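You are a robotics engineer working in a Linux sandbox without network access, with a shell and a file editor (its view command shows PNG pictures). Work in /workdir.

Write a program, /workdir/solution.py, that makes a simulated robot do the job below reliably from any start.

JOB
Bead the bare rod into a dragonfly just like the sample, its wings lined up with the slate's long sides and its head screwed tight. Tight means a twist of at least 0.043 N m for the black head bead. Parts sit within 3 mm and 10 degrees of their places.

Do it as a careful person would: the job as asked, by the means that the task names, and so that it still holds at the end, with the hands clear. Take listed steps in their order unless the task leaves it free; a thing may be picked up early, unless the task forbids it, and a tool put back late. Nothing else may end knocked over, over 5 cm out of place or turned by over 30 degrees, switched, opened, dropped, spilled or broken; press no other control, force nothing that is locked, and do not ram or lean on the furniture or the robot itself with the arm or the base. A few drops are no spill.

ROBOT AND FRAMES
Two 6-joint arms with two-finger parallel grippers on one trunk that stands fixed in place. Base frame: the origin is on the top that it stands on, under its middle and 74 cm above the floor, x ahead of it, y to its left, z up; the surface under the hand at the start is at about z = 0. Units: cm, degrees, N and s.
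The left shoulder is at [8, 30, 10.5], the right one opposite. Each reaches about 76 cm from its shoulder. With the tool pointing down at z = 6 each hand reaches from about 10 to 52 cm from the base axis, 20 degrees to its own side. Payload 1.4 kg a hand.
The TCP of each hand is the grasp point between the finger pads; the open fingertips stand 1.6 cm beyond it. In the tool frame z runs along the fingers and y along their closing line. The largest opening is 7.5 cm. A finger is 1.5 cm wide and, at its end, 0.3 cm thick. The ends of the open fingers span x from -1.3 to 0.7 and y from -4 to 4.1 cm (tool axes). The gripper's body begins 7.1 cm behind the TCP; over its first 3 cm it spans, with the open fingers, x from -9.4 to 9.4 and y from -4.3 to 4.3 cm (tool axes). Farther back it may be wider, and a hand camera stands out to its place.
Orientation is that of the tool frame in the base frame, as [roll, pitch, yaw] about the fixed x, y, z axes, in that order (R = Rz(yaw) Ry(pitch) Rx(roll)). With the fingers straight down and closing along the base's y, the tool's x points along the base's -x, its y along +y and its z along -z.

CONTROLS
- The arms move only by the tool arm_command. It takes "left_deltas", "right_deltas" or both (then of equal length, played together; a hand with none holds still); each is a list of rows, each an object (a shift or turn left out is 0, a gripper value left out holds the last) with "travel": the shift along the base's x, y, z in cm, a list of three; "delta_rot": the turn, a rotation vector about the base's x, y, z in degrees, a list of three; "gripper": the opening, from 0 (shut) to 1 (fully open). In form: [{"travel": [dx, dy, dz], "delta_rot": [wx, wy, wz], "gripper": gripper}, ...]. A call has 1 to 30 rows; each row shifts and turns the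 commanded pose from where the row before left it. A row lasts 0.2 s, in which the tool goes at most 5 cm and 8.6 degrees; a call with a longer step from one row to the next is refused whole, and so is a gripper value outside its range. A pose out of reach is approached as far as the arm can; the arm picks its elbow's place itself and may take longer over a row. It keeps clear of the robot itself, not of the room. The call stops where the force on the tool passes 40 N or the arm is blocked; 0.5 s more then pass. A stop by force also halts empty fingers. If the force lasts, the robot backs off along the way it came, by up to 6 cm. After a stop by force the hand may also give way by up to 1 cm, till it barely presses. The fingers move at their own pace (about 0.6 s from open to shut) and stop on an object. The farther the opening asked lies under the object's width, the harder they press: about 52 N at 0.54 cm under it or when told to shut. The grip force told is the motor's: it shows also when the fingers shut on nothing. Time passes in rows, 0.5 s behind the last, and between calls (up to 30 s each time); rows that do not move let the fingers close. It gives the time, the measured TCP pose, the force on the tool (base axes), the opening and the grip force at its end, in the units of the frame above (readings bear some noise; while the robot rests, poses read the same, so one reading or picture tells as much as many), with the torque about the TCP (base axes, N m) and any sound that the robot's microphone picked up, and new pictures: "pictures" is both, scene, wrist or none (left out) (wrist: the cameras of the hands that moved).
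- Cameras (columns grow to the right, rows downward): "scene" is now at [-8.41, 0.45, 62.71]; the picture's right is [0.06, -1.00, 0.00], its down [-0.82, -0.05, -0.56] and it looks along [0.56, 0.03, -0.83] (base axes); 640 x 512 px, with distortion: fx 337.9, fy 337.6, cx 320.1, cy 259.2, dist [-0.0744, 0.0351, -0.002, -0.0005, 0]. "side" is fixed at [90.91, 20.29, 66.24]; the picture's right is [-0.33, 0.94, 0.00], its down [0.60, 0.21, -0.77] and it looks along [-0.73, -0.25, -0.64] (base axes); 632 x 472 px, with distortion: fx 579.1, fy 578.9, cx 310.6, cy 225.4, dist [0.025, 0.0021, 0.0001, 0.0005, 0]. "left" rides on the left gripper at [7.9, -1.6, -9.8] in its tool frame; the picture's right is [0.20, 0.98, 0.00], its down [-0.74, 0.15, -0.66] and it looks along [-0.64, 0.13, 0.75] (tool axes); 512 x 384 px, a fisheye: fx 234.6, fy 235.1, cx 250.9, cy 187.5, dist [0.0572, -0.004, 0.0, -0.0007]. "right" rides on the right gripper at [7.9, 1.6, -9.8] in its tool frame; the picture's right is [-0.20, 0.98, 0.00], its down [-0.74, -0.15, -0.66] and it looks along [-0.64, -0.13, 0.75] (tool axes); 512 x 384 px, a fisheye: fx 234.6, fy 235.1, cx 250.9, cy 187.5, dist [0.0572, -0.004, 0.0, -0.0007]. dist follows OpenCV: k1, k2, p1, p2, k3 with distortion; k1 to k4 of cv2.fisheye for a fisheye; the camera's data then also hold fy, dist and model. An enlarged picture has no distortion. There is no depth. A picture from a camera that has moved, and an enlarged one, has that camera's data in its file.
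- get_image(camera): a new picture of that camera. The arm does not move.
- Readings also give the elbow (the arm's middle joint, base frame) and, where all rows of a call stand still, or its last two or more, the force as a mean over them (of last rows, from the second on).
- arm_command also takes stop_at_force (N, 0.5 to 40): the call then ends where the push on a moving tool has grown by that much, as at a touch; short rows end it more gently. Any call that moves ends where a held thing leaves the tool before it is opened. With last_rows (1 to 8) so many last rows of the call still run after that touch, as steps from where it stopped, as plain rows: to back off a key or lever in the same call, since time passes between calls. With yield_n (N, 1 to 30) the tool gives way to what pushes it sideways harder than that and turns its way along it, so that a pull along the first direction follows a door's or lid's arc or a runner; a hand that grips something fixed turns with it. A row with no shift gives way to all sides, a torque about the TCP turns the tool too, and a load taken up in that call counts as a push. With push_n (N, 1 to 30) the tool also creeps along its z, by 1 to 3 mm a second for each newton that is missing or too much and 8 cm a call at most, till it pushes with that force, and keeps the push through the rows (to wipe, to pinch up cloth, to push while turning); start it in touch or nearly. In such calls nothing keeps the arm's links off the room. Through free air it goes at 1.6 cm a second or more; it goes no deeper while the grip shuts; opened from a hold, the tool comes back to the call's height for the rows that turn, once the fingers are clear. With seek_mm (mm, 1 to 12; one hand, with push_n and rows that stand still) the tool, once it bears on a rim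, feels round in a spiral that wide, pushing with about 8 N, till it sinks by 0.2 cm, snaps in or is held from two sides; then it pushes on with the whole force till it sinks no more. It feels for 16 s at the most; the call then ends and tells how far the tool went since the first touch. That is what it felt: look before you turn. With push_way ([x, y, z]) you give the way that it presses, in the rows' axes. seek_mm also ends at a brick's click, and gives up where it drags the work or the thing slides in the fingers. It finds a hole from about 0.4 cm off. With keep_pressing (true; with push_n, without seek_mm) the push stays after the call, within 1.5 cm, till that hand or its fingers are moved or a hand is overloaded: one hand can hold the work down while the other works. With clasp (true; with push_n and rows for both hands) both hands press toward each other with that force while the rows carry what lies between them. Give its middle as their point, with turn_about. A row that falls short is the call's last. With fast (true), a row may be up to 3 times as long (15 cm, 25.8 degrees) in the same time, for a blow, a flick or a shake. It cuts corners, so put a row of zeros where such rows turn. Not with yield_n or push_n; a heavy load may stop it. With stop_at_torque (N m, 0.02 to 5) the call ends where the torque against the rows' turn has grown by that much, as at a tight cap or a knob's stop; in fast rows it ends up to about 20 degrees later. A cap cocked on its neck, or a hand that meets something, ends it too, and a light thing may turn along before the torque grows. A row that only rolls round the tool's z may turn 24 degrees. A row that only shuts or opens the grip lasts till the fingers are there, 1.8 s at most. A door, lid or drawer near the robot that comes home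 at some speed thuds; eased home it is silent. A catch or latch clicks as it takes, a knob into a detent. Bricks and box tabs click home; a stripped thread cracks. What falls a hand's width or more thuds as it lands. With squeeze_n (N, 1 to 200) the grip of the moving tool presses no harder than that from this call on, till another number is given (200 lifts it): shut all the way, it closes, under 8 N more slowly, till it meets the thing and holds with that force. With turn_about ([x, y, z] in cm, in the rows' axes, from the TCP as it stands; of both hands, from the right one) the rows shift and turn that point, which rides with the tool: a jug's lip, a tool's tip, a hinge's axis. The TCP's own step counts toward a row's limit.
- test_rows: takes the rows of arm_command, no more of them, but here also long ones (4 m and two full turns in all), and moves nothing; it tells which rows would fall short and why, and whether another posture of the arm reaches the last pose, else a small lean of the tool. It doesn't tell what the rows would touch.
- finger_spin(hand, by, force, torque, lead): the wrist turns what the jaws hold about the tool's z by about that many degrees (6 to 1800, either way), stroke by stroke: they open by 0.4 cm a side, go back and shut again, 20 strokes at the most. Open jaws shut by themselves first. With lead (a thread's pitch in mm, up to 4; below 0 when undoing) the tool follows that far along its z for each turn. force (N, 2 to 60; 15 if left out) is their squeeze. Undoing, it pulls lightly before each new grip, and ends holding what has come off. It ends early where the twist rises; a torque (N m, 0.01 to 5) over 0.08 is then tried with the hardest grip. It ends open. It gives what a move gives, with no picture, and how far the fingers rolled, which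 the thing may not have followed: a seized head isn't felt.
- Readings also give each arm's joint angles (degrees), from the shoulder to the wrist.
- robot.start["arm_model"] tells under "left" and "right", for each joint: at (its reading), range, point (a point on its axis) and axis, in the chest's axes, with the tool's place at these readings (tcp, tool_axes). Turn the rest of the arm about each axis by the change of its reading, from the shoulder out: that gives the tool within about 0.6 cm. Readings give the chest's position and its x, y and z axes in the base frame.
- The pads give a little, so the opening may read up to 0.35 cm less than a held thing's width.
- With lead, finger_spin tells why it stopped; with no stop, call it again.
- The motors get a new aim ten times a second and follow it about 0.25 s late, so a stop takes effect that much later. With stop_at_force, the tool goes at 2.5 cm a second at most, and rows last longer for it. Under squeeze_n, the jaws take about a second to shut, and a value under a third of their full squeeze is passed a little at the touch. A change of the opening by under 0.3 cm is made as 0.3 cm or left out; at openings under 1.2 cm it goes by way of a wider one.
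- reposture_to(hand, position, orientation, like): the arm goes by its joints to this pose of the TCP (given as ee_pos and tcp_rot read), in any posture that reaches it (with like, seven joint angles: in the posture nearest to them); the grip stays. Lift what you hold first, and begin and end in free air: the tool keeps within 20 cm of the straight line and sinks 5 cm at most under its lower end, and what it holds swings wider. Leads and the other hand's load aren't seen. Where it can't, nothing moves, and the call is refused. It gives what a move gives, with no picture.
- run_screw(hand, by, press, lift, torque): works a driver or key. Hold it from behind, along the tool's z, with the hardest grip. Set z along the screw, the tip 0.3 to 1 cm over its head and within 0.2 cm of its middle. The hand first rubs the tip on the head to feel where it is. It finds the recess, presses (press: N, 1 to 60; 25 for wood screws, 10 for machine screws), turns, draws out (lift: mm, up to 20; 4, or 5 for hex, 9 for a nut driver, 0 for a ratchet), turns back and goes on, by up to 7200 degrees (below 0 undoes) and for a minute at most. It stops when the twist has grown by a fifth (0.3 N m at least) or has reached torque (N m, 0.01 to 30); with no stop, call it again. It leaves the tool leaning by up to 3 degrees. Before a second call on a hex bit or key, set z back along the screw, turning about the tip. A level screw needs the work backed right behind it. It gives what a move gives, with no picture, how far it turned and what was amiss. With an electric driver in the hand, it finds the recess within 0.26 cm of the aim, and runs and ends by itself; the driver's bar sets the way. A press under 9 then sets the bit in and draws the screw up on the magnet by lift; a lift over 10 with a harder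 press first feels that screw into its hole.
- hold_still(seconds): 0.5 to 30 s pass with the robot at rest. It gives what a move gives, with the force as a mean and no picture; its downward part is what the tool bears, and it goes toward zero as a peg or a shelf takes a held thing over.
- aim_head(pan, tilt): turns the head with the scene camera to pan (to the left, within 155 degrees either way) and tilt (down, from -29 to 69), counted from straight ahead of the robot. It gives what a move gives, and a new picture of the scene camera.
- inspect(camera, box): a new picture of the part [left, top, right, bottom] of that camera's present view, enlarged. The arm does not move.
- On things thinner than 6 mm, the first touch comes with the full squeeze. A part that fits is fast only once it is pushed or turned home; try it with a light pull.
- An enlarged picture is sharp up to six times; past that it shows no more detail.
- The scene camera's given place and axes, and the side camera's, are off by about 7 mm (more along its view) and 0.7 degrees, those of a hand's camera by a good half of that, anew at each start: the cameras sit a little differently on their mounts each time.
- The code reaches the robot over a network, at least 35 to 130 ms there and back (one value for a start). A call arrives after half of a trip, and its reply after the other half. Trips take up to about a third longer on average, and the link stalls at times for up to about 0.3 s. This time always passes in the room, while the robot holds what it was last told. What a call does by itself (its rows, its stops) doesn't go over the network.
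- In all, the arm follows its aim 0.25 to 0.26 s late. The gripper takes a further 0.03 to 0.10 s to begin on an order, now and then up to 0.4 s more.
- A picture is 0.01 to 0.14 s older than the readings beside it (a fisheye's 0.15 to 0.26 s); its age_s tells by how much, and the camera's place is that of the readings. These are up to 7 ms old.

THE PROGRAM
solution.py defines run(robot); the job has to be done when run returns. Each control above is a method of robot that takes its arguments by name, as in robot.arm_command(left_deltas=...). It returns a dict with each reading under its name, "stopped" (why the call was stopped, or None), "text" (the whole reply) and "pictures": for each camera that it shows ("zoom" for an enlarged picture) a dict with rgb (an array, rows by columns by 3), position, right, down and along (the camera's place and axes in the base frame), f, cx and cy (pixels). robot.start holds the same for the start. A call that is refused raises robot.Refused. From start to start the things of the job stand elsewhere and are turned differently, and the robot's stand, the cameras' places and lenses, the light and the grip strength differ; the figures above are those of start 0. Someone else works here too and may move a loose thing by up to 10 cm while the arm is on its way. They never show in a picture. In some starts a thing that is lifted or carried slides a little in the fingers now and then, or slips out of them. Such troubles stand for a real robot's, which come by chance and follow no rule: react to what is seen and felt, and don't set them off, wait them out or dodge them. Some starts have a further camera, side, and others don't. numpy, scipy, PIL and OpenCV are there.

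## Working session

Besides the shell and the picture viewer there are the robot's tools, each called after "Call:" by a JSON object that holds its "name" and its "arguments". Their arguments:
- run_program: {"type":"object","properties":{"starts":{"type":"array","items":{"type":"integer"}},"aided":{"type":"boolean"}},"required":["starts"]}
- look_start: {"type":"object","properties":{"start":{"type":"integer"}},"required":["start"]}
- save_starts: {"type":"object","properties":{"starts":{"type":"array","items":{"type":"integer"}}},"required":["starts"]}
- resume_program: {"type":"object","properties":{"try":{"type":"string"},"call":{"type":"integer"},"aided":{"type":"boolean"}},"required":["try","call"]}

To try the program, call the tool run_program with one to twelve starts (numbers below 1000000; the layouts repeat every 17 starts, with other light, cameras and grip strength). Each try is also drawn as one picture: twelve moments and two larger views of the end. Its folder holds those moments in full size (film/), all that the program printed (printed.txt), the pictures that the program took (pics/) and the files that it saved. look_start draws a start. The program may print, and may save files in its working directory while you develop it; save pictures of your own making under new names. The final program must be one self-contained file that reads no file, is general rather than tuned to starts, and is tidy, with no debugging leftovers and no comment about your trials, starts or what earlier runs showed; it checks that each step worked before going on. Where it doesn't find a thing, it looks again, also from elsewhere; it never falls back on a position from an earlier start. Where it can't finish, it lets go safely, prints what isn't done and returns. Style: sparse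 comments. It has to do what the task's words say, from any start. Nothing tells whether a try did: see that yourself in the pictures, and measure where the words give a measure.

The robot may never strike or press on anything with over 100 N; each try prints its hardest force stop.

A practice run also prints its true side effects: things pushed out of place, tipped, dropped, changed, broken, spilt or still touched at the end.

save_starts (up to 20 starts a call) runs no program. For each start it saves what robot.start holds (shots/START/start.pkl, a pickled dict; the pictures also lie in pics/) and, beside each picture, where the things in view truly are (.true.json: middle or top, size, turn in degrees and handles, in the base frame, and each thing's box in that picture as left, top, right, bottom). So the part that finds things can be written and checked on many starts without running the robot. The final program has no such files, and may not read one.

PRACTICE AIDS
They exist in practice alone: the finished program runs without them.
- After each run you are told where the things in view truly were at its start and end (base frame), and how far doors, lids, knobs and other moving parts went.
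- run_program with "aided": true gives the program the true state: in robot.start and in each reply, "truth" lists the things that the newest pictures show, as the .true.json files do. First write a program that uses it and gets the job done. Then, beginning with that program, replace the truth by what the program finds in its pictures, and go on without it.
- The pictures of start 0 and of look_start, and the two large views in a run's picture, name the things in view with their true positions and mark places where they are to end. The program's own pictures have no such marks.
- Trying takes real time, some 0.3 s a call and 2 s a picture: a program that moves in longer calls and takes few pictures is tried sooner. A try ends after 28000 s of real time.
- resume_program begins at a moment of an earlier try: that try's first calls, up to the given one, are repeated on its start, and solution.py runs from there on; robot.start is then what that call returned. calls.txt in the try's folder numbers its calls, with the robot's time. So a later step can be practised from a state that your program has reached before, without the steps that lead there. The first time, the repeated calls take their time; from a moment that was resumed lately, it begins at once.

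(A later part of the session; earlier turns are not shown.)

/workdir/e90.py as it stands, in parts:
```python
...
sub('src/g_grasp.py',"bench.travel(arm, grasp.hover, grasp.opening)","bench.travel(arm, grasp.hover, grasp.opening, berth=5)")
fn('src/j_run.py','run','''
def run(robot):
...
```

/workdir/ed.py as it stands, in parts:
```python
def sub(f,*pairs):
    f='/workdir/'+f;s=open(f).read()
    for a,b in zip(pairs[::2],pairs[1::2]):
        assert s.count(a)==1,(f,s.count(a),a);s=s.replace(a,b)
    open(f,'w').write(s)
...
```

Call:
{"name": "run_program", "arguments": {"starts": [119,120,121,122,123,124,126,127,129,132,134,135], "aided": false}}

```text
start 119: the program crashed; ended at 47 s after 38 calls; force stops 0; side effects: none; picture: runs/035_start119/film.png
truly, at the start (base frame, cm): slate rod stand middle [37.5, 5.5, 9.5], turned 0.0 degrees; purple bead middle [34.8, 16.5, 1.8], turned -140.0 degrees; blue bead middle [30.2, 15.1, 1.7], turned 86.0 degrees; green bead middle [15.2, -8.9, 0.7], turned 28.0 degrees; blue bead middle [20.8, -9.1, 0.7], turned -78.0 degrees; green bead middle [30.1, -5.1, 1.7], turned 141.0 degrees; orange bead middle [28.3, 9.4, 1.7], turned -74.0 degrees; gold spacer bead middle [30.6, 23.4, 0.5], turned 61.0 degrees; pink wing pair middle [20.5, 10.5, 2.4], turned 0.0 degrees; large teal bead middle [11.3, 6.5, 1.8], turned 95.0 degrees; white wing pair middle [20.5, 16.0, 3.5], turned 0.0 degrees; gold spacer bead middle [57.0, -9.4, 0.5], turned -136.0 degrees; black head bead middle [49.8, -7.9, 2.0], turned 129.0 degrees; sample dragonfly middle [54.0, 15.5, 10.2], turned 0.0 degrees; cream bead board middle [37.5, 6.5, 1.5], turned 0.0 degrees; yellow bead middle [54.0, 4.0, 1.7], turned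 0.0 degrees
truly, at the end (base frame, cm): slate rod stand middle [37.5, 5.5, 9.5], turned 0.0 degrees; purple bead middle [39.9, 13.0, 1.8], turned -139.0 degrees; blue bead middle [30.2, 15.1, 1.7], turned 86.0 degrees; green bead middle [15.2, -8.9, 0.7], turned 28.0 degrees; blue bead middle [20.8, -9.1, 0.7], turned -78.0 degrees; green bead middle [30.1, -5.1, 1.7], turned 141.0 degrees; orange bead middle [28.3, 9.4, 1.7], turned -74.0 degrees; gold spacer bead middle [30.6, 23.4, 0.5], turned 61.0 degrees; pink wing pair middle [20.5, 10.5, 2.4], turned 0.0 degrees; large teal bead middle [11.3, 6.5, 1.8], turned 95.0 degrees; white wing pair middle [20.5, 16.0, 3.5], turned 0.0 degrees; gold spacer bead middle [57.0, -9.4, 0.5], turned -136.0 degrees; black head bead middle [49.8, -7.9, 2.0], turned 129.0 degrees; cream bead board middle [37.5, 6.5, 1.5], turned 0.0 degrees; red bead middle [22.0, -1.5, 1.7], turned 0.0 degrees; sample dragonfly middle [54.0, 15.5, 10.2], turned 0.0 degrees
Setback: the fingers have lost the purple bead.
Traceback (most recent call last):
  File "solution.py", line 2167, in run
    bench.whim = 0.5 * sum(done == bench.done for done, _ in failures)
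                       ~~~^^^^^^^^^^^^^^^^^^^^^^^^^^^^^^^^^^^^^^^^^^^^
  File "solution.py", line 2167, in <genexpr>
    bench.whim = 0.5 * sum(done == bench.done for done, _ in failures)
                                                  ^^^^^^^
ValueError: too many values to unpack (expected 2)

start 120: the program crashed; ended at 1303 s after 646 calls; force stops 0; side effects: dfly stand is still touched; dfly head is still touched; picture: runs/035_start120/film.png
truly, at the start (base frame, cm): slate rod stand middle [39.1, 5.0, 9.5], turned 0.0 degrees; purple bead middle [41.4, 17.6, 1.8], turned 8.0 degrees; blue bead middle [58.8, 8.8, 1.7], turned 8.0 degrees; green bead middle [13.3, -0.4, 1.7], turned 10.0 degrees; blue bead middle [10.1, 15.6, 1.7], turned 46.0 degrees; green bead middle [47.7, -7.0, 1.7], turned 65.0 degrees; orange bead middle [17.9, 5.3, 1.7], turned 166.0 degrees; gold spacer bead middle [30.6, 10.3, 1.5], turned 116.0 degrees; pink wing pair middle [22.1, 10.2, 2.4], turned 0.0 degrees; large teal bead middle [34.8, -7.7, 1.8], turned -147.0 degrees; white wing pair middle [22.2, 15.7, 3.5], turned 0.0 degrees; gold spacer bead middle [64.8, 5.1, 1.5], turned -20.0 degrees; black head bead middle [43.8, -4.1, 2.0], turned 54.0 degrees; sample dragonfly middle [55.7, 14.9, 10.2], turned 0.0 degrees; cream bead board middle [39.1, 6.0, 1.5], turned 0.0 degrees; yellow bead middle [55.6, 3.4, 1.7], turned 0.0 degrees
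truly, at the end (base frame, cm): slate rod stand middle [39.2, 5.1, 9.5], turned -1.0 degrees; purple bead middle [39.2, 5.1, 3.6], turned -14.0 degrees; blue bead middle [39.2, 5.1, 5.1], turned -7.0 degrees; green bead middle [39.1, 5.1, 6.5], turned -40.0 degrees; blue bead middle [39.1, 5.1, 7.9], turned -37.0 degrees; green bead middle [39.2, 5.1, 9.3], turned 56.0 degrees; orange bead middle [39.1, 5.1, 10.6], turned -160.0 degrees; gold spacer bead middle [39.1, 5.1, 11.8], turned 101.0 degrees; pink wing pair middle [39.1, 5.1, 12.4], turned 0.0 degrees; large teal bead middle [39.1, 5.1, 14.3], turned -159.0 degrees; white wing pair middle [39.1, 5.1, 16.2], turned 1.0 degrees; gold spacer bead middle [39.1, 5.1, 16.8], turned -33.0 degrees; black head bead middle [39.2, 5.1, 18.4], turned 73.0 degrees; cream bead board middle [39.1, 6.1, 1.5], turned 0.0 degrees; yellow bead middle [55.6, 3.4, 1.7], turned 0.0 degrees; red bead middle [23.6, -1.8, 1.7], turned 0.0 degrees
Setback: the left arm was held up: stopped in row 14 (left hand): the held thing left the tool; the commanded pose is now the measured one.
Traceback (most recent call last):
  File "solution.py", line 2167, in run
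    bench.whim = 0.5 * sum(done == bench.done for done, _ in failures)
                       ~~~^^^^^^^^^^^^^^^^^^^^^^^^^^^^^^^^^^^^^^^^^^^^
  File "solution.py", line 2167, in <genexpr>
    bench.whim = 0.5 * sum(done == bench.done for done, _ in failures)
                                                  ^^^^^^^
ValueError: too many values to unpack (expected 2)

start 121: the program crashed; ended at 251 s after 139 calls; force stops 0; side effects: none; picture: runs/035_start121/film.png
truly, at the start (base frame, cm): slate rod stand middle [37.5, 5.5, 9.5], turned 0.0 degrees; purple bead middle [56.3, 7.4, 1.8], turned -149.0 degrees; blue bead middle [17.8, 6.9, 1.7], turned -101.0 degrees; green bead middle [17.9, -5.0, 1.7], turned 30.0 degrees; blue bead middle [37.6, -0.7, 1.7], turned -18.0 degrees; green bead middle [53.2, -5.6, 1.7], turned 130.0 degrees; orange bead middle [52.7, 8.1, 1.7], turned -111.0 degrees; gold spacer bead middle [27.4, 3.3, 1.5], turned -46.0 degrees; pink wing pair middle [38.3, 13.8, 2.2], turned 10.0 degrees; large teal bead middle [25.6, -5.5, 1.8], turned 95.0 degrees; white wing pair middle [20.5, 16.0, 3.5], turned 0.0 degrees; gold spacer bead middle [71.3, 4.5, 0.5], turned -130.0 degrees; black head bead middle [46.4, -6.9, 2.0], turned 126.0 degrees; sample dragonfly middle [54.0, 15.5, 10.2], turned 0.0 degrees; cream bead board middle [37.5, 6.5, 1.5], turned 0.0 degrees; yellow bead middle [54.0, 4.0, 1.7], turned 0.0 degrees
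truly, at the end (base frame, cm): slate rod stand middle [37.5, 5.5, 9.5], turned 0.0 degrees; purple bead middle [37.5, 5.5, 3.6], turned -158.0 degrees; blue bead middle [37.5, 5.5, 5.1], turned -79.0 degrees; green bead middle [9.1, -4.9, 1.7], turned 35.0 degrees; blue bead middle [37.6, -0.7, 1.7], turned -17.0 degrees; green bead middle [53.2, -5.6, 1.7], turned 130.0 degrees; orange bead middle [52.7, 8.1, 1.7], turned -111.0 degrees; gold spacer bead middle [27.4, 3.3, 1.5], turned -46.0 degrees; pink wing pair middle [38.3, 13.8, 2.2], turned 10.0 degrees; large teal bead middle [25.6, -5.5, 1.8], turned 95.0 degrees; white wing pair middle [20.5, 16.0, 3.5], turned 0.0 degrees; gold spacer bead middle [67.8, -16.8, 0.5], turned -119.0 degrees; black head bead middle [46.4, -6.9, 2.0], turned 126.0 degrees; red bead middle [22.0, -1.5, 1.7], turned 0.0 degrees; cream bead board middle [37.5, 6.5, 1.5], turned 0.0 degrees; sample dragonfly middle [54.0, 15.5, 10.2], turned 0.0 degrees
Setback: the hand does not see the green bead in the expected place.
Traceback (most recent call last):
  File "solution.py", line 2167, in run
    bench.whim = 0.5 * sum(done == bench.done for done, _ in failures)
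                       ~~~^^^^^^^^^^^^^^^^^^^^^^^^^^^^^^^^^^^^^^^^^^^^
  File "solution.py", line 2167, in <genexpr>
    bench.whim = 0.5 * sum(done == bench.done for done, _ in failures)
                                                  ^^^^^^^
ValueError: too many values to unpack (expected 2)

start 122: the program crashed; ended at 477 s after 302 calls; force stops 1, the hardest at 40 N; side effects: none; picture: runs/035_start122/film.png
truly, at the start (base frame, cm): slate rod stand middle [37.5, 5.5, 9.5], turned 0.0 degrees; purple bead middle [43.7, 18.4, 1.8], turned -24.0 degrees; blue bead middle [42.7, 14.4, 1.7], turned 86.0 degrees; green bead middle [33.4, -11.2, 0.7], turned 27.0 degrees; blue bead middle [13.0, -0.4, 1.7], turned -92.0 degrees; green bead middle [51.0, -2.8, 1.7], turned -74.0 degrees; orange bead middle [26.2, 9.2, 1.7], turned -17.0 degrees; gold spacer bead middle [33.8, 17.3, 1.5], turned 12.0 degrees; pink wing pair middle [21.7, 20.9, 1.7], turned -165.0 degrees; large teal bead middle [28.6, -12.3, 0.8], turned 150.0 degrees; white wing pair middle [20.5, 16.0, 3.5], turned 0.0 degrees; gold spacer bead middle [65.4, 3.2, 1.5], turned -44.0 degrees; black head bead middle [41.4, -4.2, 2.0], turned -11.0 degrees; sample dragonfly middle [54.0, 15.5, 10.2], turned 0.0 degrees; cream bead board middle [37.5, 6.5, 1.5], turned 0.0 degrees; yellow bead middle [54.0, 4.0, 1.7], turned 0.0 degrees
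truly, at the end (base frame, cm): slate rod stand middle [37.5, 5.5, 9.5], turned 0.0 degrees; purple bead middle [37.5, 5.5, 3.6], turned -67.0 degrees; blue bead middle [37.5, 5.4, 7.9], turned -61.0 degrees; green bead middle [37.5, 5.5, 9.3], turned 39.0 degrees; blue bead middle [37.5, 5.5, 5.1], turned -129.0 degrees; green bead middle [37.5, 5.5, 6.5], turned -104.0 degrees; orange bead middle [37.5, 5.5, 10.6], turned 15.0 degrees; gold spacer bead middle [33.8, 17.3, 1.5], turned 12.0 degrees; pink wing pair middle [37.5, 5.5, 12.4], turned 179.0 degrees; large teal bead middle [28.6, -12.3, 0.8], turned 150.0 degrees; white wing pair middle [20.5, 16.0, 3.5], turned 0.0 degrees; gold spacer bead middle [37.5, 5.5, 11.8], turned -75.0 degrees; black head bead middle [41.4, -4.2, 2.0], turned -12.0 degrees; red bead middle [22.0, -1.5, 1.7], turned 0.0 degrees; cream bead board middle [37.5, 6.5, 1.5], turned 0.0 degrees; yellow bead middle [54.0, 4.0, 1.7], turned 0.0 degrees
Setback: the right arm was held up: stopped in row 3 (right hand): the force on the tool passed its limit at 40 N (the readings are from after the stop); the commanded pose is now the measured one.
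Traceback (most recent call last):
  File "solution.py", line 2167, in run
    bench.whim = 0.5 * sum(done == bench.done for done, _ in failures)
                       ~~~^^^^^^^^^^^^^^^^^^^^^^^^^^^^^^^^^^^^^^^^^^^^
  File "solution.py", line 2167, in <genexpr>
    bench.whim = 0.5 * sum(done == bench.done for done, _ in failures)
                                                  ^^^^^^^
ValueError: too many values to unpack (expected 2)

start 123: the program crashed; ended at 45 s after 32 calls; force stops 0; side effects: none; picture: runs/035_start123/film.png
truly, at the start (base frame, cm): slate rod stand middle [42.2, 4.5, 9.5], turned 2.0 degrees; purple bead middle [61.8, 5.0, 1.8], turned 117.0 degrees; blue bead middle [47.5, 17.1, 1.7], turned 76.0 degrees; green bead middle [23.2, -8.2, 1.7], turned 167.0 degrees; blue bead middle [15.3, 14.6, 1.7], turned -75.0 degrees; green bead middle [63.1, 0.1, 1.7], turned -98.0 degrees; orange bead middle [32.1, 22.7, 0.7], turned 14.0 degrees; gold spacer bead middle [34.2, 2.5, 1.5], turned -126.0 degrees; pink wing pair middle [22.4, 6.8, 2.2], turned 20.0 degrees; large teal bead middle [42.2, -6.9, 1.8], turned 155.0 degrees; white wing pair middle [24.8, 14.4, 3.5], turned 2.0 degrees; gold spacer bead middle [48.9, -11.5, 0.5], turned -136.0 degrees; black head bead middle [52.8, -3.0, 2.0], turned -123.0 degrees; sample dragonfly middle [58.3, 15.1, 10.2], turned 2.0 degrees; cream bead board middle [42.2, 5.5, 1.5], turned 2.0 degrees; red bead middle [27.0, -3.1, 1.7], turned 2.0 degrees
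truly, at the end (base frame, cm): slate rod stand middle [42.2, 4.5, 9.5], turned 2.0 degrees; purple bead middle [61.8, 5.0, 1.8], turned 117.0 degrees; blue bead middle [47.5, 17.1, 1.7], turned 76.0 degrees; green bead middle [23.2, -8.2, 1.7], turned 167.0 degrees; blue bead middle [15.3, 14.6, 1.7], turned -75.0 degrees; green bead middle [63.1, 0.1, 1.7], turned -98.0 degrees; orange bead middle [32.1, 22.7, 0.7], turned 14.0 degrees; gold spacer bead middle [34.2, 2.5, 1.5], turned -126.0 degrees; pink wing pair middle [22.4, 6.8, 2.2], turned 20.0 degrees; large teal bead middle [42.2, -6.9, 1.8], turned 155.0 degrees; white wing pair middle [24.8, 14.4, 3.5], turned 2.0 degrees; gold spacer bead middle [48.9, -11.5, 0.5], turned -136.0 degrees; black head bead middle [52.8, -3.0, 2.0], turned -123.0 degrees; yellow bead middle [58.7, 3.6, 1.7], turned 6.0 degrees; sample dragonfly middle [58.3, 15.1, 10.2], turned 2.0 degrees; cream bead board middle [42.2, 5.5, 1.5], turned 2.0 degrees
Setback: the hand does not see the purple bead in the expected place.
Traceback (most recent call last):
  File "solution.py", line 2167, in run
    bench.whim = 0.5 * sum(done == bench.done for done, _ in failures)
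                       ~~~^^^^^^^^^^^^^^^^^^^^^^^^^^^^^^^^^^^^^^^^^^^^
  File "solution.py", line 2167, in <genexpr>
    bench.whim = 0.5 * sum(done == bench.done for done, _ in failures)
                                                  ^^^^^^^
ValueError: too many values to unpack (expected 2)

start 124: the program crashed; ended at 68 s after 49 calls; force stops 0; side effects: none; picture: runs/035_start124/film.png
truly, at the start (base frame, cm): slate rod stand middle [42.5, -5.5, 9.5], turned -180.0 degrees; purple bead middle [35.7, -14.5, 1.8], turned 127.0 degrees; blue bead middle [41.4, -20.6, 1.7], turned 91.0 degrees; green bead middle [65.5, -6.0, 1.7], turned -5.0 degrees; blue bead middle [35.5, 6.8, 1.7], turned 139.0 degrees; green bead middle [40.3, 2.1, 1.7], turned 132.0 degrees; orange bead middle [43.6, -16.1, 1.7], turned 19.0 degrees; gold spacer bead middle [53.2, -7.1, 1.5], turned -34.0 degrees; pink wing pair middle [64.8, -22.6, 1.7], turned 45.0 degrees; large teal bead middle [28.2, 5.8, 1.8], turned -56.0 degrees; white wing pair middle [59.5, -16.0, 3.5], turned 180.0 degrees; gold spacer bead middle [13.9, -8.2, 1.5], turned -59.0 degrees; black head bead middle [23.4, 9.2, 1.0], turned 70.0 degrees; sample dragonfly middle [26.0, -15.5, 10.2], turned 180.0 degrees; cream bead board middle [42.5, -6.5, 1.5], turned 180.0 degrees; yellow bead middle [26.0, -4.0, 1.7], turned 180.0 degrees
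truly, at the end (base frame, cm): slate rod stand middle [42.5, -5.5, 9.5], turned -180.0 degrees; purple bead middle [35.7, -14.5, 1.8], turned 127.0 degrees; blue bead middle [41.4, -20.6, 1.7], turned 91.0 degrees; green bead middle [65.5, -6.0, 1.7], turned -5.0 degrees; blue bead middle [35.5, 6.8, 1.7], turned 139.0 degrees; green bead middle [40.3, 2.1, 1.7], turned 132.0 degrees; orange bead middle [43.6, -16.1, 1.7], turned 19.0 degrees; gold spacer bead middle [53.2, -7.1, 1.5], turned -34.0 degrees; pink wing pair middle [64.8, -22.6, 1.7], turned 45.0 degrees; large teal bead middle [28.2, 5.8, 1.8], turned -56.0 degrees; white wing pair middle [59.5, -16.0, 3.5], turned 180.0 degrees; gold spacer bead middle [13.9, -8.2, 1.5], turned -59.0 degrees; black head bead middle [23.4, 9.2, 1.0], turned 70.0 degrees; red bead middle [58.0, 1.5, 1.7], turned 180.0 degrees; cream bead board middle [42.5, -6.5, 1.5], turned 180.0 degrees; sample dragonfly middle [26.0, -15.5, 10.2], turned 180.0 degrees
Setback: the fingers have lost the white wings.
Traceback (most recent call last):
  File "solution.py", line 2167, in run
    bench.whim = 0.5 * sum(done == bench.done for done, _ in failures)
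                       ~~~^^^^^^^^^^^^^^^^^^^^^^^^^^^^^^^^^^^^^^^^^^^^
  File "solution.py", line 2167, in <genexpr>
    bench.whim = 0.5 * sum(done == bench.done for done, _ in failures)
                                                  ^^^^^^^
ValueError: too many values to unpack (expected 2)

start 126: the program crashed; ended at 114 s after 71 calls; force stops 1, the hardest at 40 N; side effects: none; picture: runs/035_start126/film.png
truly, at the start (base frame, cm): slate rod stand middle [37.6, 5.3, 9.5], turned -1.0 degrees; purple bead middle [50.1, 7.2, 1.8], turned 61.0 degrees; blue bead middle [41.1, 18.4, 1.7], turned 90.0 degrees; green bead middle [39.4, -6.8, 1.7], turned -68.0 degrees; blue bead middle [18.3, -4.8, 1.7], turned -59.0 degrees; green bead middle [52.4, 0.2, 1.7], turned -84.0 degrees; orange bead middle [30.2, 11.8, 1.7], turned -165.0 degrees; gold spacer bead middle [46.0, 7.0, 1.5], turned 23.0 degrees; pink wing pair middle [33.8, 19.9, 1.7], turned -52.0 degrees; large teal bead middle [10.2, 1.3, 1.8], turned 133.0 degrees; white wing pair middle [20.8, 16.1, 3.5], turned -1.0 degrees; gold spacer bead middle [39.7, -1.9, 1.5], turned 20.0 degrees; black head bead middle [66.6, 7.6, 2.0], turned -153.0 degrees; sample dragonfly middle [54.3, 14.9, 10.2], turned -1.0 degrees; cream bead board middle [37.6, 6.3, 1.5], turned -1.0 degrees; yellow bead middle [54.0, 3.4, 1.7], turned -1.0 degrees
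truly, at the end (base frame, cm): slate rod stand middle [37.6, 5.3, 9.5], turned -1.0 degrees; purple bead middle [37.6, 5.2, 3.6], turned 65.0 degrees; blue bead middle [41.1, 18.4, 1.7], turned 90.0 degrees; green bead middle [39.4, -6.8, 1.7], turned -68.0 degrees; blue bead middle [18.3, -4.8, 1.7], turned -59.0 degrees; green bead middle [52.4, 0.2, 1.7], turned -84.0 degrees; orange bead middle [30.2, 11.8, 1.7], turned -165.0 degrees; gold spacer bead middle [46.0, 7.0, 1.5], turned 23.0 degrees; pink wing pair middle [33.8, 19.9, 1.7], turned -52.0 degrees; large teal bead middle [10.2, 1.3, 1.8], turned 133.0 degrees; white wing pair middle [20.8, 16.1, 3.5], turned -1.0 degrees; gold spacer bead middle [39.7, -1.9, 1.5], turned 20.0 degrees; black head bead middle [66.6, 7.6, 2.0], turned -153.0 degrees; red bead middle [21.9, -1.4, 1.7], turned -1.0 degrees; cream bead board middle [37.6, 6.3, 1.5], turned -1.0 degrees; sample dragonfly middle [54.3, 14.9, 10.2], turned -1.0 degrees
Setback: the right arm was held up: stopped in row 3 (right hand): the force on the tool passed its limit at 40 N (the readings are from after the stop); the commanded pose is now the measured one.
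Traceback (most recent call last):
  File "solution.py", line 2167, in run
    bench.whim = 0.5 * sum(done == bench.done for done, _ in failures)
                       ~~~^^^^^^^^^^^^^^^^^^^^^^^^^^^^^^^^^^^^^^^^^^^^
  File "solution.py", line 2167, in <genexpr>
    bench.whim = 0.5 * sum(done == bench.done for done, _ in failures)
                                                  ^^^^^^^
ValueError: too many values to unpack (expected 2)

start 127: the program crashed; ended at 165 s after 106 calls; force stops 1, the hardest at 40 N; side effects: dragonfly board is still touched; picture: runs/035_start127/film.png
truly, at the start (base frame, cm): slate rod stand middle [37.5, 5.5, 9.5], turned 0.0 degrees; purple bead middle [57.1, 4.2, 1.8], turned -143.0 degrees; blue bead middle [20.2, 2.3, 1.7], turned -113.0 degrees; green bead middle [14.1, -2.0, 1.7], turned -82.0 degrees; blue bead middle [31.1, -4.8, 1.7], turned 133.0 degrees; green bead middle [47.4, -3.8, 1.7], turned 31.0 degrees; orange bead middle [48.2, 8.1, 1.7], turned 5.0 degrees; gold spacer bead middle [32.1, 16.7, 1.5], turned 67.0 degrees; pink wing pair middle [38.7, 21.1, 1.7], turned 127.0 degrees; large teal bead middle [15.8, -7.3, 1.8], turned -92.0 degrees; white wing pair middle [20.5, 16.0, 3.5], turned 0.0 degrees; gold spacer bead middle [37.6, -6.1, 1.5], turned 100.0 degrees; black head bead middle [54.4, -4.1, 2.0], turned 156.0 degrees; sample dragonfly middle [54.0, 15.5, 10.2], turned 0.0 degrees; cream bead board middle [37.5, 6.5, 1.5], turned 0.0 degrees; yellow bead middle [54.0, 4.0, 1.7], turned 0.0 degrees
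truly, at the end (base frame, cm): slate rod stand middle [37.5, 5.5, 9.5], turned 0.0 degrees; purple bead middle [37.5, 5.5, 3.6], turned 95.0 degrees; blue bead middle [37.5, 5.5, 5.1], turned -92.0 degrees; green bead middle [14.1, -2.0, 1.7], turned -82.0 degrees; blue bead middle [31.1, -4.8, 1.7], turned 133.0 degrees; green bead middle [47.4, -3.8, 1.7], turned 31.0 degrees; orange bead middle [48.2, 8.1, 1.7], turned 5.0 degrees; gold spacer bead middle [32.1, 16.7, 1.5], turned 67.0 degrees; pink wing pair middle [38.7, 21.1, 1.7], turned 127.0 degrees; large teal bead middle [15.8, -7.3, 1.8], turned -92.0 degrees; white wing pair middle [20.5, 16.0, 3.5], turned 0.0 degrees; gold spacer bead middle [37.6, -6.1, 1.5], turned 100.0 degrees; black head bead middle [54.4, -4.1, 2.0], turned 156.0 degrees; red bead middle [22.0, -1.5, 1.7], turned 0.0 degrees; cream bead board middle [37.5, 6.5, 1.5], turned 0.0 degrees; sample dragonfly middle [54.0, 15.5, 10.2], turned 0.0 degrees
Setback: the right arm was held up: stopped in row 3 (right hand): the force on the tool passed its limit at 40 N (the readings are from after the stop); the commanded pose is now the measured one.
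Traceback (most recent call last):
  File "solution.py", line 2167, in run
    bench.whim = 0.5 * sum(done == bench.done for done, _ in failures)
                       ~~~^^^^^^^^^^^^^^^^^^^^^^^^^^^^^^^^^^^^^^^^^^^^
  File "solution.py", line 2167, in <genexpr>
    bench.whim = 0.5 * sum(done == bench.done for done, _ in failures)
                                                  ^^^^^^^
ValueError: too many values to unpack (expected 2)

start 129: the program crashed; ended at 759 s after 437 calls; force stops 0; side effects: none; picture: runs/035_start129/film.png
truly, at the start (base frame, cm): slate rod stand middle [37.5, 5.5, 9.5], turned 0.0 degrees; purple bead middle [36.1, 20.6, 1.8], turned -37.0 degrees; blue bead middle [29.9, 15.6, 1.7], turned -123.0 degrees; green bead middle [18.7, -12.1, 0.7], turned 9.0 degrees; blue bead middle [14.1, 4.0, 1.7], turned -58.0 degrees; green bead middle [67.6, 8.0, 1.7], turned 75.0 degrees; orange bead middle [28.4, 3.4, 1.7], turned -87.0 degrees; gold spacer bead middle [37.9, 12.5, 1.5], turned -178.0 degrees; pink wing pair middle [20.5, 10.5, 2.4], turned 0.0 degrees; large teal bead middle [55.9, -5.3, 1.8], turned -107.0 degrees; white wing pair middle [20.5, 16.0, 3.5], turned 0.0 degrees; gold spacer bead middle [32.7, -9.3, 0.5], turned -55.0 degrees; black head bead middle [45.2, -11.1, 1.0], turned -33.0 degrees; sample dragonfly middle [54.0, 15.5, 10.2], turned 0.0 degrees; cream bead board middle [37.5, 6.5, 1.5], turned 0.0 degrees; yellow bead middle [54.0, 4.0, 1.7], turned 0.0 degrees
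truly, at the end (base frame, cm): slate rod stand middle [37.5, 5.5, 9.5], turned 0.0 degrees; purple bead middle [37.5, 5.5, 3.6], turned -40.0 degrees; blue bead middle [37.5, 5.5, 7.9], turned -146.0 degrees; green bead middle [37.5, 5.5, 9.3], turned 29.0 degrees; blue bead middle [37.5, 5.5, 5.1], turned -5.0 degrees; green bead middle [37.5, 5.5, 6.5], turned 54.0 degrees; orange bead middle [37.5, 5.5, 10.6], turned -61.0 degrees; gold spacer bead middle [38.9, 12.0, 1.5], turned -165.0 degrees; pink wing pair middle [37.5, 5.5, 12.4], turned 1.0 degrees; large teal bead middle [37.5, 5.5, 14.3], turned -100.0 degrees; white wing pair middle [37.5, 5.5, 16.2], turned 1.0 degrees; gold spacer bead middle [37.5, 5.5, 11.8], turned -130.0 degrees; black head bead middle [45.2, -11.1, 1.0], turned -33.0 degrees; cream bead board middle [37.5, 6.5, 1.5], turned 0.0 degrees; sample dragonfly middle [54.0, 15.5, 10.2], turned 0.0 degrees; yellow bead middle [54.0, 4.0, 1.7], turned 0.0 degrees
Setback: the fingers have lost the gold bead.
Traceback (most recent call last):
  File "solution.py", line 2167, in run
    bench.whim = 0.5 * sum(done == bench.done for done, _ in failures)
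                       ~~~^^^^^^^^^^^^^^^^^^^^^^^^^^^^^^^^^^^^^^^^^^^^
  File "solution.py", line 2167, in <genexpr>
    bench.whim = 0.5 * sum(done == bench.done for done, _ in failures)
                                                  ^^^^^^^
ValueError: too many values to unpack (expected 2)

start 132: the program ran to its end; ended at 1351 s after 676 calls; force stops 0; side effects: none; picture: runs/035_start132/film.png
truly, at the start (base frame, cm): slate rod stand middle [38.6, 4.5, 9.5], turned 0.0 degrees; purple bead middle [59.6, 8.2, 1.8], turned 88.0 degrees; blue bead middle [42.7, 23.8, 0.7], turned -150.0 degrees; green bead middle [21.5, -12.0, 0.7], turned 63.0 degrees; blue bead middle [26.8, -5.4, 1.7], turned 42.0 degrees; green bead middle [62.1, 2.7, 1.7], turned -18.0 degrees; orange bead middle [28.2, 5.4, 1.7], turned -130.0 degrees; gold spacer bead middle [32.6, 18.5, 1.5], turned -175.0 degrees; pink wing pair middle [35.6, 12.1, 2.2], turned 168.0 degrees; large teal bead middle [36.0, -4.3, 1.8], turned -127.0 degrees; white wing pair middle [21.7, 15.1, 3.5], turned 0.0 degrees; gold spacer bead middle [30.8, -4.2, 1.5], turned -11.0 degrees; black head bead middle [40.7, -5.9, 2.0], turned 101.0 degrees; sample dragonfly middle [55.2, 14.3, 10.2], turned 0.0 degrees; cream bead board middle [38.6, 5.5, 1.5], turned 0.0 degrees; yellow bead middle [55.1, 2.8, 1.7], turned 0.0 degrees
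truly, at the end (base frame, cm): slate rod stand middle [38.9, 5.1, 9.5], turned -13.0 degrees; purple bead middle [38.9, 5.0, 3.6], turned 54.0 degrees; blue bead middle [38.9, 5.0, 7.9], turned -118.0 degrees; green bead middle [38.9, 5.1, 6.5], turned -6.0 degrees; blue bead middle [38.9, 5.1, 5.1], turned 10.0 degrees; green bead middle [38.9, 5.1, 9.3], turned -36.0 degrees; orange bead middle [38.9, 5.0, 10.6], turned -141.0 degrees; gold spacer bead middle [38.9, 5.0, 16.8], turned 161.0 degrees; pink wing pair middle [38.9, 5.0, 12.4], turned 166.0 degrees; large teal bead middle [38.9, 5.0, 14.3], turned -145.0 degrees; white wing pair middle [38.9, 5.0, 16.2], turned -11.0 degrees; gold spacer bead middle [38.9, 5.0, 11.8], turned -51.0 degrees; black head bead middle [38.9, 5.1, 18.4], turned 113.0 degrees; red bead middle [23.1, -2.4, 1.7], turned 0.0 degrees; cream bead board middle [38.6, 5.5, 1.5], turned 0.0 degrees; sample dragonfly middle [55.2, 14.4, 10.2], turned 0.0 degrees
The dragonfly is finished.

start 134: the program crashed; ended at 519 s after 306 calls; force stops 0; side effects: none; picture: runs/035_start134/film.png
truly, at the start (base frame, cm): slate rod stand middle [37.5, 5.5, 9.5], turned 0.0 degrees; purple bead middle [45.9, 8.8, 1.8], turned -9.0 degrees; blue bead middle [41.3, 19.7, 1.7], turned 14.0 degrees; green bead middle [18.5, -1.2, 1.7], turned -66.0 degrees; blue bead middle [26.6, -9.7, 0.7], turned 91.0 degrees; green bead middle [56.6, -9.4, 0.7], turned 75.0 degrees; orange bead middle [42.3, 14.7, 1.7], turned 94.0 degrees; gold spacer bead middle [36.6, 21.9, 0.8], turned 179.0 degrees; pink wing pair middle [18.8, 21.3, 1.2], turned -179.0 degrees; large teal bead middle [15.0, -6.8, 1.8], turned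 138.0 degrees; white wing pair middle [20.5, 16.0, 3.5], turned 0.0 degrees; gold spacer bead middle [66.3, 4.6, 1.5], turned 175.0 degrees; black head bead middle [34.5, -14.9, 1.0], turned -68.0 degrees; sample dragonfly middle [54.0, 15.5, 10.2], turned 0.0 degrees; cream bead board middle [37.5, 6.5, 1.5], turned 0.0 degrees; yellow bead middle [54.0, 4.0, 1.7], turned 0.0 degrees
truly, at the end (base frame, cm): slate rod stand middle [37.5, 5.5, 9.5], turned 0.0 degrees; purple bead middle [37.5, 5.5, 3.6], turned -7.0 degrees; blue bead middle [37.5, 5.5, 7.9], turned 0.0 degrees; green bead middle [37.5, 5.5, 9.3], turned -79.0 degrees; blue bead middle [37.5, 5.5, 5.1], turned 118.0 degrees; green bead middle [37.5, 5.5, 6.5], turned 7.0 degrees; orange bead middle [37.5, 5.5, 10.7], turned 75.0 degrees; gold spacer bead middle [35.8, 16.5, 1.5], turned -118.0 degrees; pink wing pair middle [18.8, 21.3, 1.2], turned -179.0 degrees; large teal bead middle [15.0, -6.8, 1.8], turned 138.0 degrees; white wing pair middle [20.5, 16.0, 3.5], turned 0.0 degrees; gold spacer bead middle [37.5, 5.5, 11.9], turned 179.0 degrees; black head bead middle [34.5, -14.9, 1.0], turned -68.0 degrees; red bead middle [22.0, -1.5, 1.7], turned 0.0 degrees; cream bead board middle [37.5, 6.5, 1.5], turned 0.0 degrees; sample dragonfly middle [54.0, 15.5, 10.2], turned 0.0 degrees
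Setback: the right arm was held up: right hand out of reach, approached as far as the arm can: row 13 (row 13: the arm would meet the other arm; short by 0.6 cm and 1.0 degrees).
Traceback (most recent call last):
  File "solution.py", line 2167, in run
    bench.whim = 0.5 * sum(done == bench.done for done, _ in failures)
                       ~~~^^^^^^^^^^^^^^^^^^^^^^^^^^^^^^^^^^^^^^^^^^^^
  File "solution.py", line 2167, in <genexpr>
    bench.whim = 0.5 * sum(done == bench.done for done, _ in failures)
                                                  ^^^^^^^
ValueError: too many values to unpack (expected 2)

start 135: the program crashed; ended at 112 s after 57 calls; force stops 0; side effects: none; picture: runs/035_start135/film.png
truly, at the start (base frame, cm): slate rod stand middle [39.9, 6.1, 9.5], turned -3.0 degrees; purple bead middle [54.4, 9.1, 1.8], turned 5.0 degrees; blue bead middle [23.8, 7.7, 1.7], turned 54.0 degrees; green bead middle [23.2, -7.3, 0.7], turned 92.0 degrees; blue bead middle [14.1, 3.4, 1.7], turned 146.0 degrees; green bead middle [37.9, -1.2, 1.7], turned -42.0 degrees; orange bead middle [38.0, 13.4, 1.7], turned -20.0 degrees; gold spacer bead middle [48.3, 9.1, 1.5], turned 18.0 degrees; pink wing pair middle [30.7, 9.2, 2.2], turned 104.0 degrees; large teal bead middle [32.1, -3.9, 1.8], turned 69.0 degrees; white wing pair middle [23.5, 17.5, 3.5], turned -3.0 degrees; gold spacer bead middle [69.1, -1.7, 1.5], turned -39.0 degrees; black head bead middle [60.3, -8.0, 2.0], turned -163.0 degrees; sample dragonfly middle [56.9, 15.3, 10.2], turned -3.0 degrees; cream bead board middle [40.0, 7.1, 1.5], turned -3.0 degrees; yellow bead middle [56.3, 3.8, 1.7], turned -3.0 degrees
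truly, at the end (base frame, cm): slate rod stand middle [39.9, 6.1, 9.5], turned -3.0 degrees; purple bead middle [53.0, 0.1, 1.8], turned 2.0 degrees; blue bead middle [23.8, 7.7, 1.7], turned 54.0 degrees; green bead middle [23.2, -7.3, 0.7], turned 92.0 degrees; blue bead middle [14.1, 3.4, 1.7], turned 146.0 degrees; green bead middle [37.9, -1.2, 1.7], turned -42.0 degrees; orange bead middle [38.0, 13.4, 1.7], turned -20.0 degrees; gold spacer bead middle [48.3, 9.1, 1.5], turned 18.0 degrees; pink wing pair middle [30.7, 9.2, 2.2], turned 104.0 degrees; large teal bead middle [32.1, -3.9, 1.8], turned 69.0 degrees; white wing pair middle [23.5, 17.5, 3.5], turned -3.0 degrees; gold spacer bead middle [62.6, -0.8, 1.5], turned -34.0 degrees; black head bead middle [60.3, -8.0, 2.0], turned -163.0 degrees; yellow bead middle [56.3, 3.8, 1.7], turned -3.0 degrees; sample dragonfly middle [56.9, 15.3, 10.2], turned -3.0 degrees; cream bead board middle [40.0, 7.1, 1.5], turned -3.0 degrees
Setback: the hand does not see the purple bead in the expected place.
Traceback (most recent call last):
  File "solution.py", line 2167, in run
    bench.whim = 0.5 * sum(done == bench.done for done, _ in failures)
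                       ~~~^^^^^^^^^^^^^^^^^^^^^^^^^^^^^^^^^^^^^^^^^^^^
  File "solution.py", line 2167, in <genexpr>
    bench.whim = 0.5 * sum(done == bench.done for done, _ in failures)
                                                  ^^^^^^^
ValueError: too many values to unpack (expected 2)
```

```bash
cd /workdir && PYTHONPATH=. python - <<'EOF'
from ed import *
sub('src/j_run.py',"sum(done == bench.done for done, _ in failures)","sum(done == bench.done for done, *_ in failures)")
EOF
python build.py; cat raw.py; cat sim.py; for s in 122 126 127 124 123; do echo == $s; tail -n 16 runs/035_start$s/calls.txt | tr '\n' ';'; echo; done; diff <(sed -n '/^def plan_grasps/,/^def pick/p' runs/033_start51/solution.py) <(sed -n '/^def plan_grasps/,/^def pick/p' solution.py); diff <(sed -n '/def sink(/,/def press_down/p' runs/033_start51/solution.py) <(sed -n '/def sink(/,/def press_down/p' solution.py)
```

```text
import sys,glob,json,numpy as np,os
from PIL import Image,ImageDraw
ims=[]
for a in sys.argv[1:]:
    run,spec=a.split(':');n,s=run.split('_');d=f'runs/{int(n):03d}_start{s}'
    P=sorted(glob.glob(d+'/pics/*.png'),key=lambda f:int(os.path.basename(f).split('_')[0]))
    P=[p for p in P if int(os.path.basename(p).split('_')[0])>0]
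    C=[l.split() for l in open(d+'/calls.txt') if l[0].isdigit() and l.split()[3]!='arm_command']
    want=set()
    for r in spec.split(','):
        x=list(map(int,r.split('-')));want|=set(range(x[0],x[-1]+1))
    for p,c in zip(P[-len(C):],C):
        if int(c[0]) in want:
            j=json.load(open(p[:-4]+'.json'));im=Image.open(p).convert('RGB')
            if j['down'][2]>0:im=im.rotate(180)
            im.thumbnail((260,260));ImageDraw.Draw(im).text((2,2),f"#{c[0]} {c[1]}s {np.round(j['position']).astype(int)}",fill='yellow',stroke_width=1,stroke_fill='black');ims.append(im)
k=min(len(ims),7);h=max(i.size[1] for i in ims);M=Image.new('RGB',(260*k,h*((len(ims)+k-1)//k)))
for i,im in enumerate(ims):M.paste(im,(260*(i%k),h*(i//k)))
M.save('v/m.png');print(len(ims))
"""kinematic smoke test: python sim.py layouts..."""
import lib,sys,time,traceback
from fake import *
class V:
    def __init__(s,pose):s.pose=pose
class Robot:
    class Refused(Exception):pass
    def __init__(s,n):
        s.start=Rb.start;s.board,s.stand,s.sample,s.loose=world(n);s.A={k:Arm(Rb,k) for k in('left','right')};s.t=0;s.on=[];s.hits={};s.picks=0
        for a in s.A.values():a.cmd=a.told;a.held=None;a.g=7.5
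    def arm_command(s,**k):
        name='left' if 'left_deltas' in k else 'right';a=s.A[name];rows=k[name+'_deltas'];assert 0<len(rows)<=30;s.t+=.2*len(rows)+.6;P=[]
        for r in rows:
            assert norm(r['travel'])<=5 and norm(r['delta_rot'])<=8.6,r
            a.cmd=Pose(a.cmd.p+r['travel'],turn(r['delta_rot'])@a.cmd.R);P.append(a.cmd);a.g=r.get('gripper',a.g/7.5)*7.5
        q,ok=a.chain.solve(P,a.aim);a.aim=q[-1];Q=[]
        for x in q:a.q=np.clip(a.q,x-STICTION*.95,x+STICTION*.95);Q.append(a.q)
        t=a.chain.pose(a.q)
        if a.held:a.held.pose=t@a.rel
        fixed=FIXTURES+stacked(s.sample,ORDER)+[Part(SLATE,s.sample),TABLE,Part(BOARD,s.board)]+[p for p in s.loose if norm(p.pose.p-t.out(GRIP_POINT))>1 and p is not a.held]
        c=clearance(a,np.array(Q),a.width,fixed).min()
        if c<-.15:s.hits[round(s.t)]=(round(float(c),1),min(fixed,key=lambda p:clearance(a,np.array(Q),a.width,[p]).min()).shape.name)
        if a.g<.1 and not a.held:
            c=[p for p in s.loose+s.on if norm(p.pose.p-t.out(GRIP_POINT))<1]
            a.width=2*c[-1].shape.radius if c else 0
            if c and c[-1] in s.loose:a.held=c[-1];a.rel=t.inverse()@c[-1].pose;a.rel.p[1]=0;s.picks+=1
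        elif a.g>.1:
            a.width=a.g;p,a.held=a.held,None
            if p and p.pose.p[2]>10:
                s.loose.remove(p);s.on.append(p);p.pose=Pose(stacked(s.stand,[x.shape for x in s.on])[-1].pose.p,turn(Z*(bearing(p.pose.R[:,0])+12)))
            elif p:
                ax=p.pose.R[:,2];e=min((Z,-Z,unit(ax*[1,1,0])),key=lambda e:angle(e,ax));p.pose=p.pose.turned(turn_between(ax,e),p.pose.p)
                p.pose=p.pose.shifted(Z*(floor_under(s.board,p.pose.p)-lowest_point(p)))
            if a.g<.6:
                for p in s.on:p.pose.R=s.stand.R
        return {name+'_ee_pos':t.p,name+'_tcp_rot':Rotation.from_matrix(t.R).as_euler('xyz',degrees=True),name+'_joint angles':np.insert(a.q,2,0),name+'_width':a.width,name+'_wrist_force':0*Z,name+'_wrist_torque':0*Z,'stopped':None,'text':'' if ok.all() or norm(a.chain.forward(q)[0]-[p.p for p in P],axis=1).max()<2 else 'out of reach'}
def locate(view,shape,guess,*a):
    if shape.name=='rod':return Pose(W.stand.p+Z*ROD_LENGTH,np.eye(3)),.4
    if shape is SLATE:return guess,.1
    p=min((p for p in W.loose+W.on if p.shape.name==shape.name),key=lambda p:norm(p.pose.p-guess.p),default=None)
    return (Pose(p.pose.p,p.pose.R*([1,-1,-1] if p.pose.R[:,2]@guess.R[:,2]<0 and p.shape is not HEAD else 1)),.9) if p and norm(p.pose.p-guess.p)<3 else (guess,0)
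def survey(b):
    b.park_both();b.board,b.stand,b.sample=W.board,W.stand,W.sample;b.readings=[(ORDER,1)];b.parts=[Part(p.shape,p.pose) for p in W.loose]
lib.locate=lib.identify=locate;lib.read_stack=lambda *a:(ORDER,1);lib.wing_direction=lambda v,s,h,*a:locate(v,s,h)
Arm.calibrate=Arm.learn=lambda *a,**k:True;Arm.look=lambda a,*k:V(a.tool@a.mount);Bench.survey=survey;Bench.look_at_stand=lambda b:b.park_both()
lib.refine=lambda v,s,st,*a:(st,0.0);lib.locate_by_post=lambda v,s,g,*a:(g,0)
lib.touch_down=lambda a,d:a.sink(.6)
_mg=lib.measure_gap
def mg(b,a):
    o=b.other(a);t=b.tip(a);W.__dict__.setdefault('ang',{})[b.done]=f"{a.name[0]}{angle((t-(a.tool@a.mount).p)*[1,1,0],(t-(o.tool@o.mount).p)*[1,1,0]):.0f}";return _mg(b,a)
lib.measure_gap=mg
if __name__=='__main__':
  for n in map(int,sys.argv[1:]):
    W=Robot(n);t0=time.time()
    try:lib.run(W)
    except Exception:traceback.print_exc(limit=-3)
    print('layout',n,'on',len(W.on),'picks',W.picks,f'sim {W.t:.0f} cpu {time.time()-t0:.0f}',list(W.hits.items())[:6],*W.ang.values(),flush=True)
== 122
287 442.4 s arm_command;288 446.8 s arm_command;289 450.5 s arm_command;290 452.1 s arm_command;291 453.4 s arm_command;292 454.6 s arm_command;293 457.5 s arm_command;294 463.6 s arm_command;295 463.7 s inspect;296 468.8 s arm_command;297 468.8 s inspect;298 469.0 s inspect;299 471.2 s arm_command;300 475.6 s arm_command;301 475.6 s inspect;302 476.8 s arm_command;
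== 126
56 91.9 s inspect;57 92.1 s inspect;58 93.7 s arm_command;59 93.8 s inspect;60 95.1 s arm_command;61 97.3 s arm_command;62 97.4 s inspect;63 101.5 s arm_command;64 101.6 s inspect;65 101.8 s inspect;66 104.1 s arm_command;67 108.5 s arm_command;68 108.6 s inspect;69 113.0 s arm_command;70 113.2 s inspect;71 114.3 s arm_command;
== 127
91 146.7 s arm_command;92 146.8 s inspect;93 146.9 s inspect;94 148.6 s arm_command;95 148.6 s inspect;96 149.9 s arm_command;97 152.1 s arm_command;98 152.2 s inspect;99 156.3 s arm_command;100 156.4 s inspect;101 156.7 s inspect;102 159.2 s arm_command;103 159.3 s inspect;104 163.7 s arm_command;105 163.8 s inspect;106 165.0 s arm_command;
== 124
34 48.0 s inspect;35 49.5 s arm_command;36 50.9 s arm_command;37 52.3 s arm_command;38 53.7 s arm_command;39 53.8 s inspect;40 55.3 s arm_command;41 55.4 s inspect;42 56.9 s arm_command;43 58.3 s arm_command;44 59.7 s arm_command;45 61.1 s arm_command;46 61.2 s inspect;47 63.8 s arm_command;48 66.0 s arm_command;49 68.0 s arm_command;
== 123
17 10.8 s inspect;18 10.9 s inspect;19 11.0 s inspect;20 23.1 s arm_command;21 23.2 s inspect;22 23.4 s inspect;23 23.6 s inspect;24 28.4 s arm_command;25 32.7 s arm_command;26 32.7 s inspect;27 33.0 s inspect;28 33.2 s inspect;29 37.9 s arm_command;30 44.6 s arm_command;31 44.7 s inspect;32 44.9 s inspect;
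3a4,6
>     variants = [(1.7, 0, 0), (0.8, 0, 1.5)]  # spare opening, how far above the middle to grip, and the cost
>     if off_edge(bench.board, part.pose.p) < 1.6 and not shape.blades:
>         variants.append((1.7, 0.5 * (part.pose.p[2] - bottom), 3))
12c15
<         for spare, extra in ((1.7, 0), (0.8, 1.5)) if slope < 5 else ((1.0, 0),):
---
>         for spare, lift, extra in variants if slope < 5 else [(1.0, 0, 0)]:
15c18
<             plans.append((cost + extra, pose.shifted(Z * max(0, rise)), opening))
---
>             plans.append((cost + extra, pose.shifted(Z * max(lift, rise)), opening))
20a24,25
>     if not floor_under(bench.board, part.pose.p):
>         things.append(Part(BOARD, bench.board))
24c29,30
<         to_floor, to_things = ((distance_to(some, middles) - radii).reshape(2, len(chosen), -1).min(0) for some in (floors, things))
---
>         to_floor, to_things = ((distance_to(some, middles) - radii).reshape(2, len(chosen), -1).min(0)
>                                for some in (floors, things))
28,29c34,37
<         total = costs[chosen] + 4 * np.maximum(0, 2 - spare) ** 2 + 0.1 * np.maximum(0, 8 - arm.slack(q[0, chosen])) ** 2
<         grasps += [Grasp(cost, arm, part, poses[k], opening, q[1, k]) for cost, k, s in zip(total, chosen, spare) if s > -0.3]
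---
>         total = costs[chosen] + 4 * np.maximum(0, 2 - spare) ** 2
>         total += 0.1 * np.maximum(0, 8 - arm.slack(q[0, chosen])) ** 2
>         grasps += [Grasp(cost, arm, part, poses[k], opening, q[1, k])
>                    for cost, k, s in zip(total, chosen, spare) if s > -0.3]
52c60
<     pose, score = locate(view, shape, part.pose, 3, 1.2, 5)
---
>     pose, score = locate_loose(view, shape, part.pose, 3, 1.2)
56c64
<             pose, score = locate(close, shape, Pose(pose.p, part.pose.R), 0.5, 1, 5)
---
>             pose, score = locate_loose(close, shape, Pose(pose.p, part.pose.R), 0.5, 1)
62,63c70,71
<     if score < 0.3:
<         raise Setback(f'the {full_name(shape)} is not where it was')
---
>     if score < 0.3 or pose.p[2] > part.pose.p[2] + 2.5:
>         raise Setback(f'the hand does not see the {full_name(shape)} in the expected place')
73c81,83
<             seen, score = locate_pale_hub(view, shape, first, hidden)
---
>             seen, score = locate_by_post(view, shape, first, 0.6, 0.15)
>             if score < 0.27:
>                 seen, score = locate(view, shape, first, 0.35, 0.03, 2, hidden)
4,5c4,8
<         led = self.q + change + np.sign(change) * STICTION * (1 + boost)
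<         self.play(self.short_steps([led, led, led, self.q + change]))
---
>         goal = self.q + change
>         if self.q[2] < STRETCHED_ELBOW:
>             goal[2:4] = self.aim[2:4]
>         led = goal + np.sign(change) * STICTION * (1 + boost)
>         self.play(self.short_steps([led, led, led, goal]))
```

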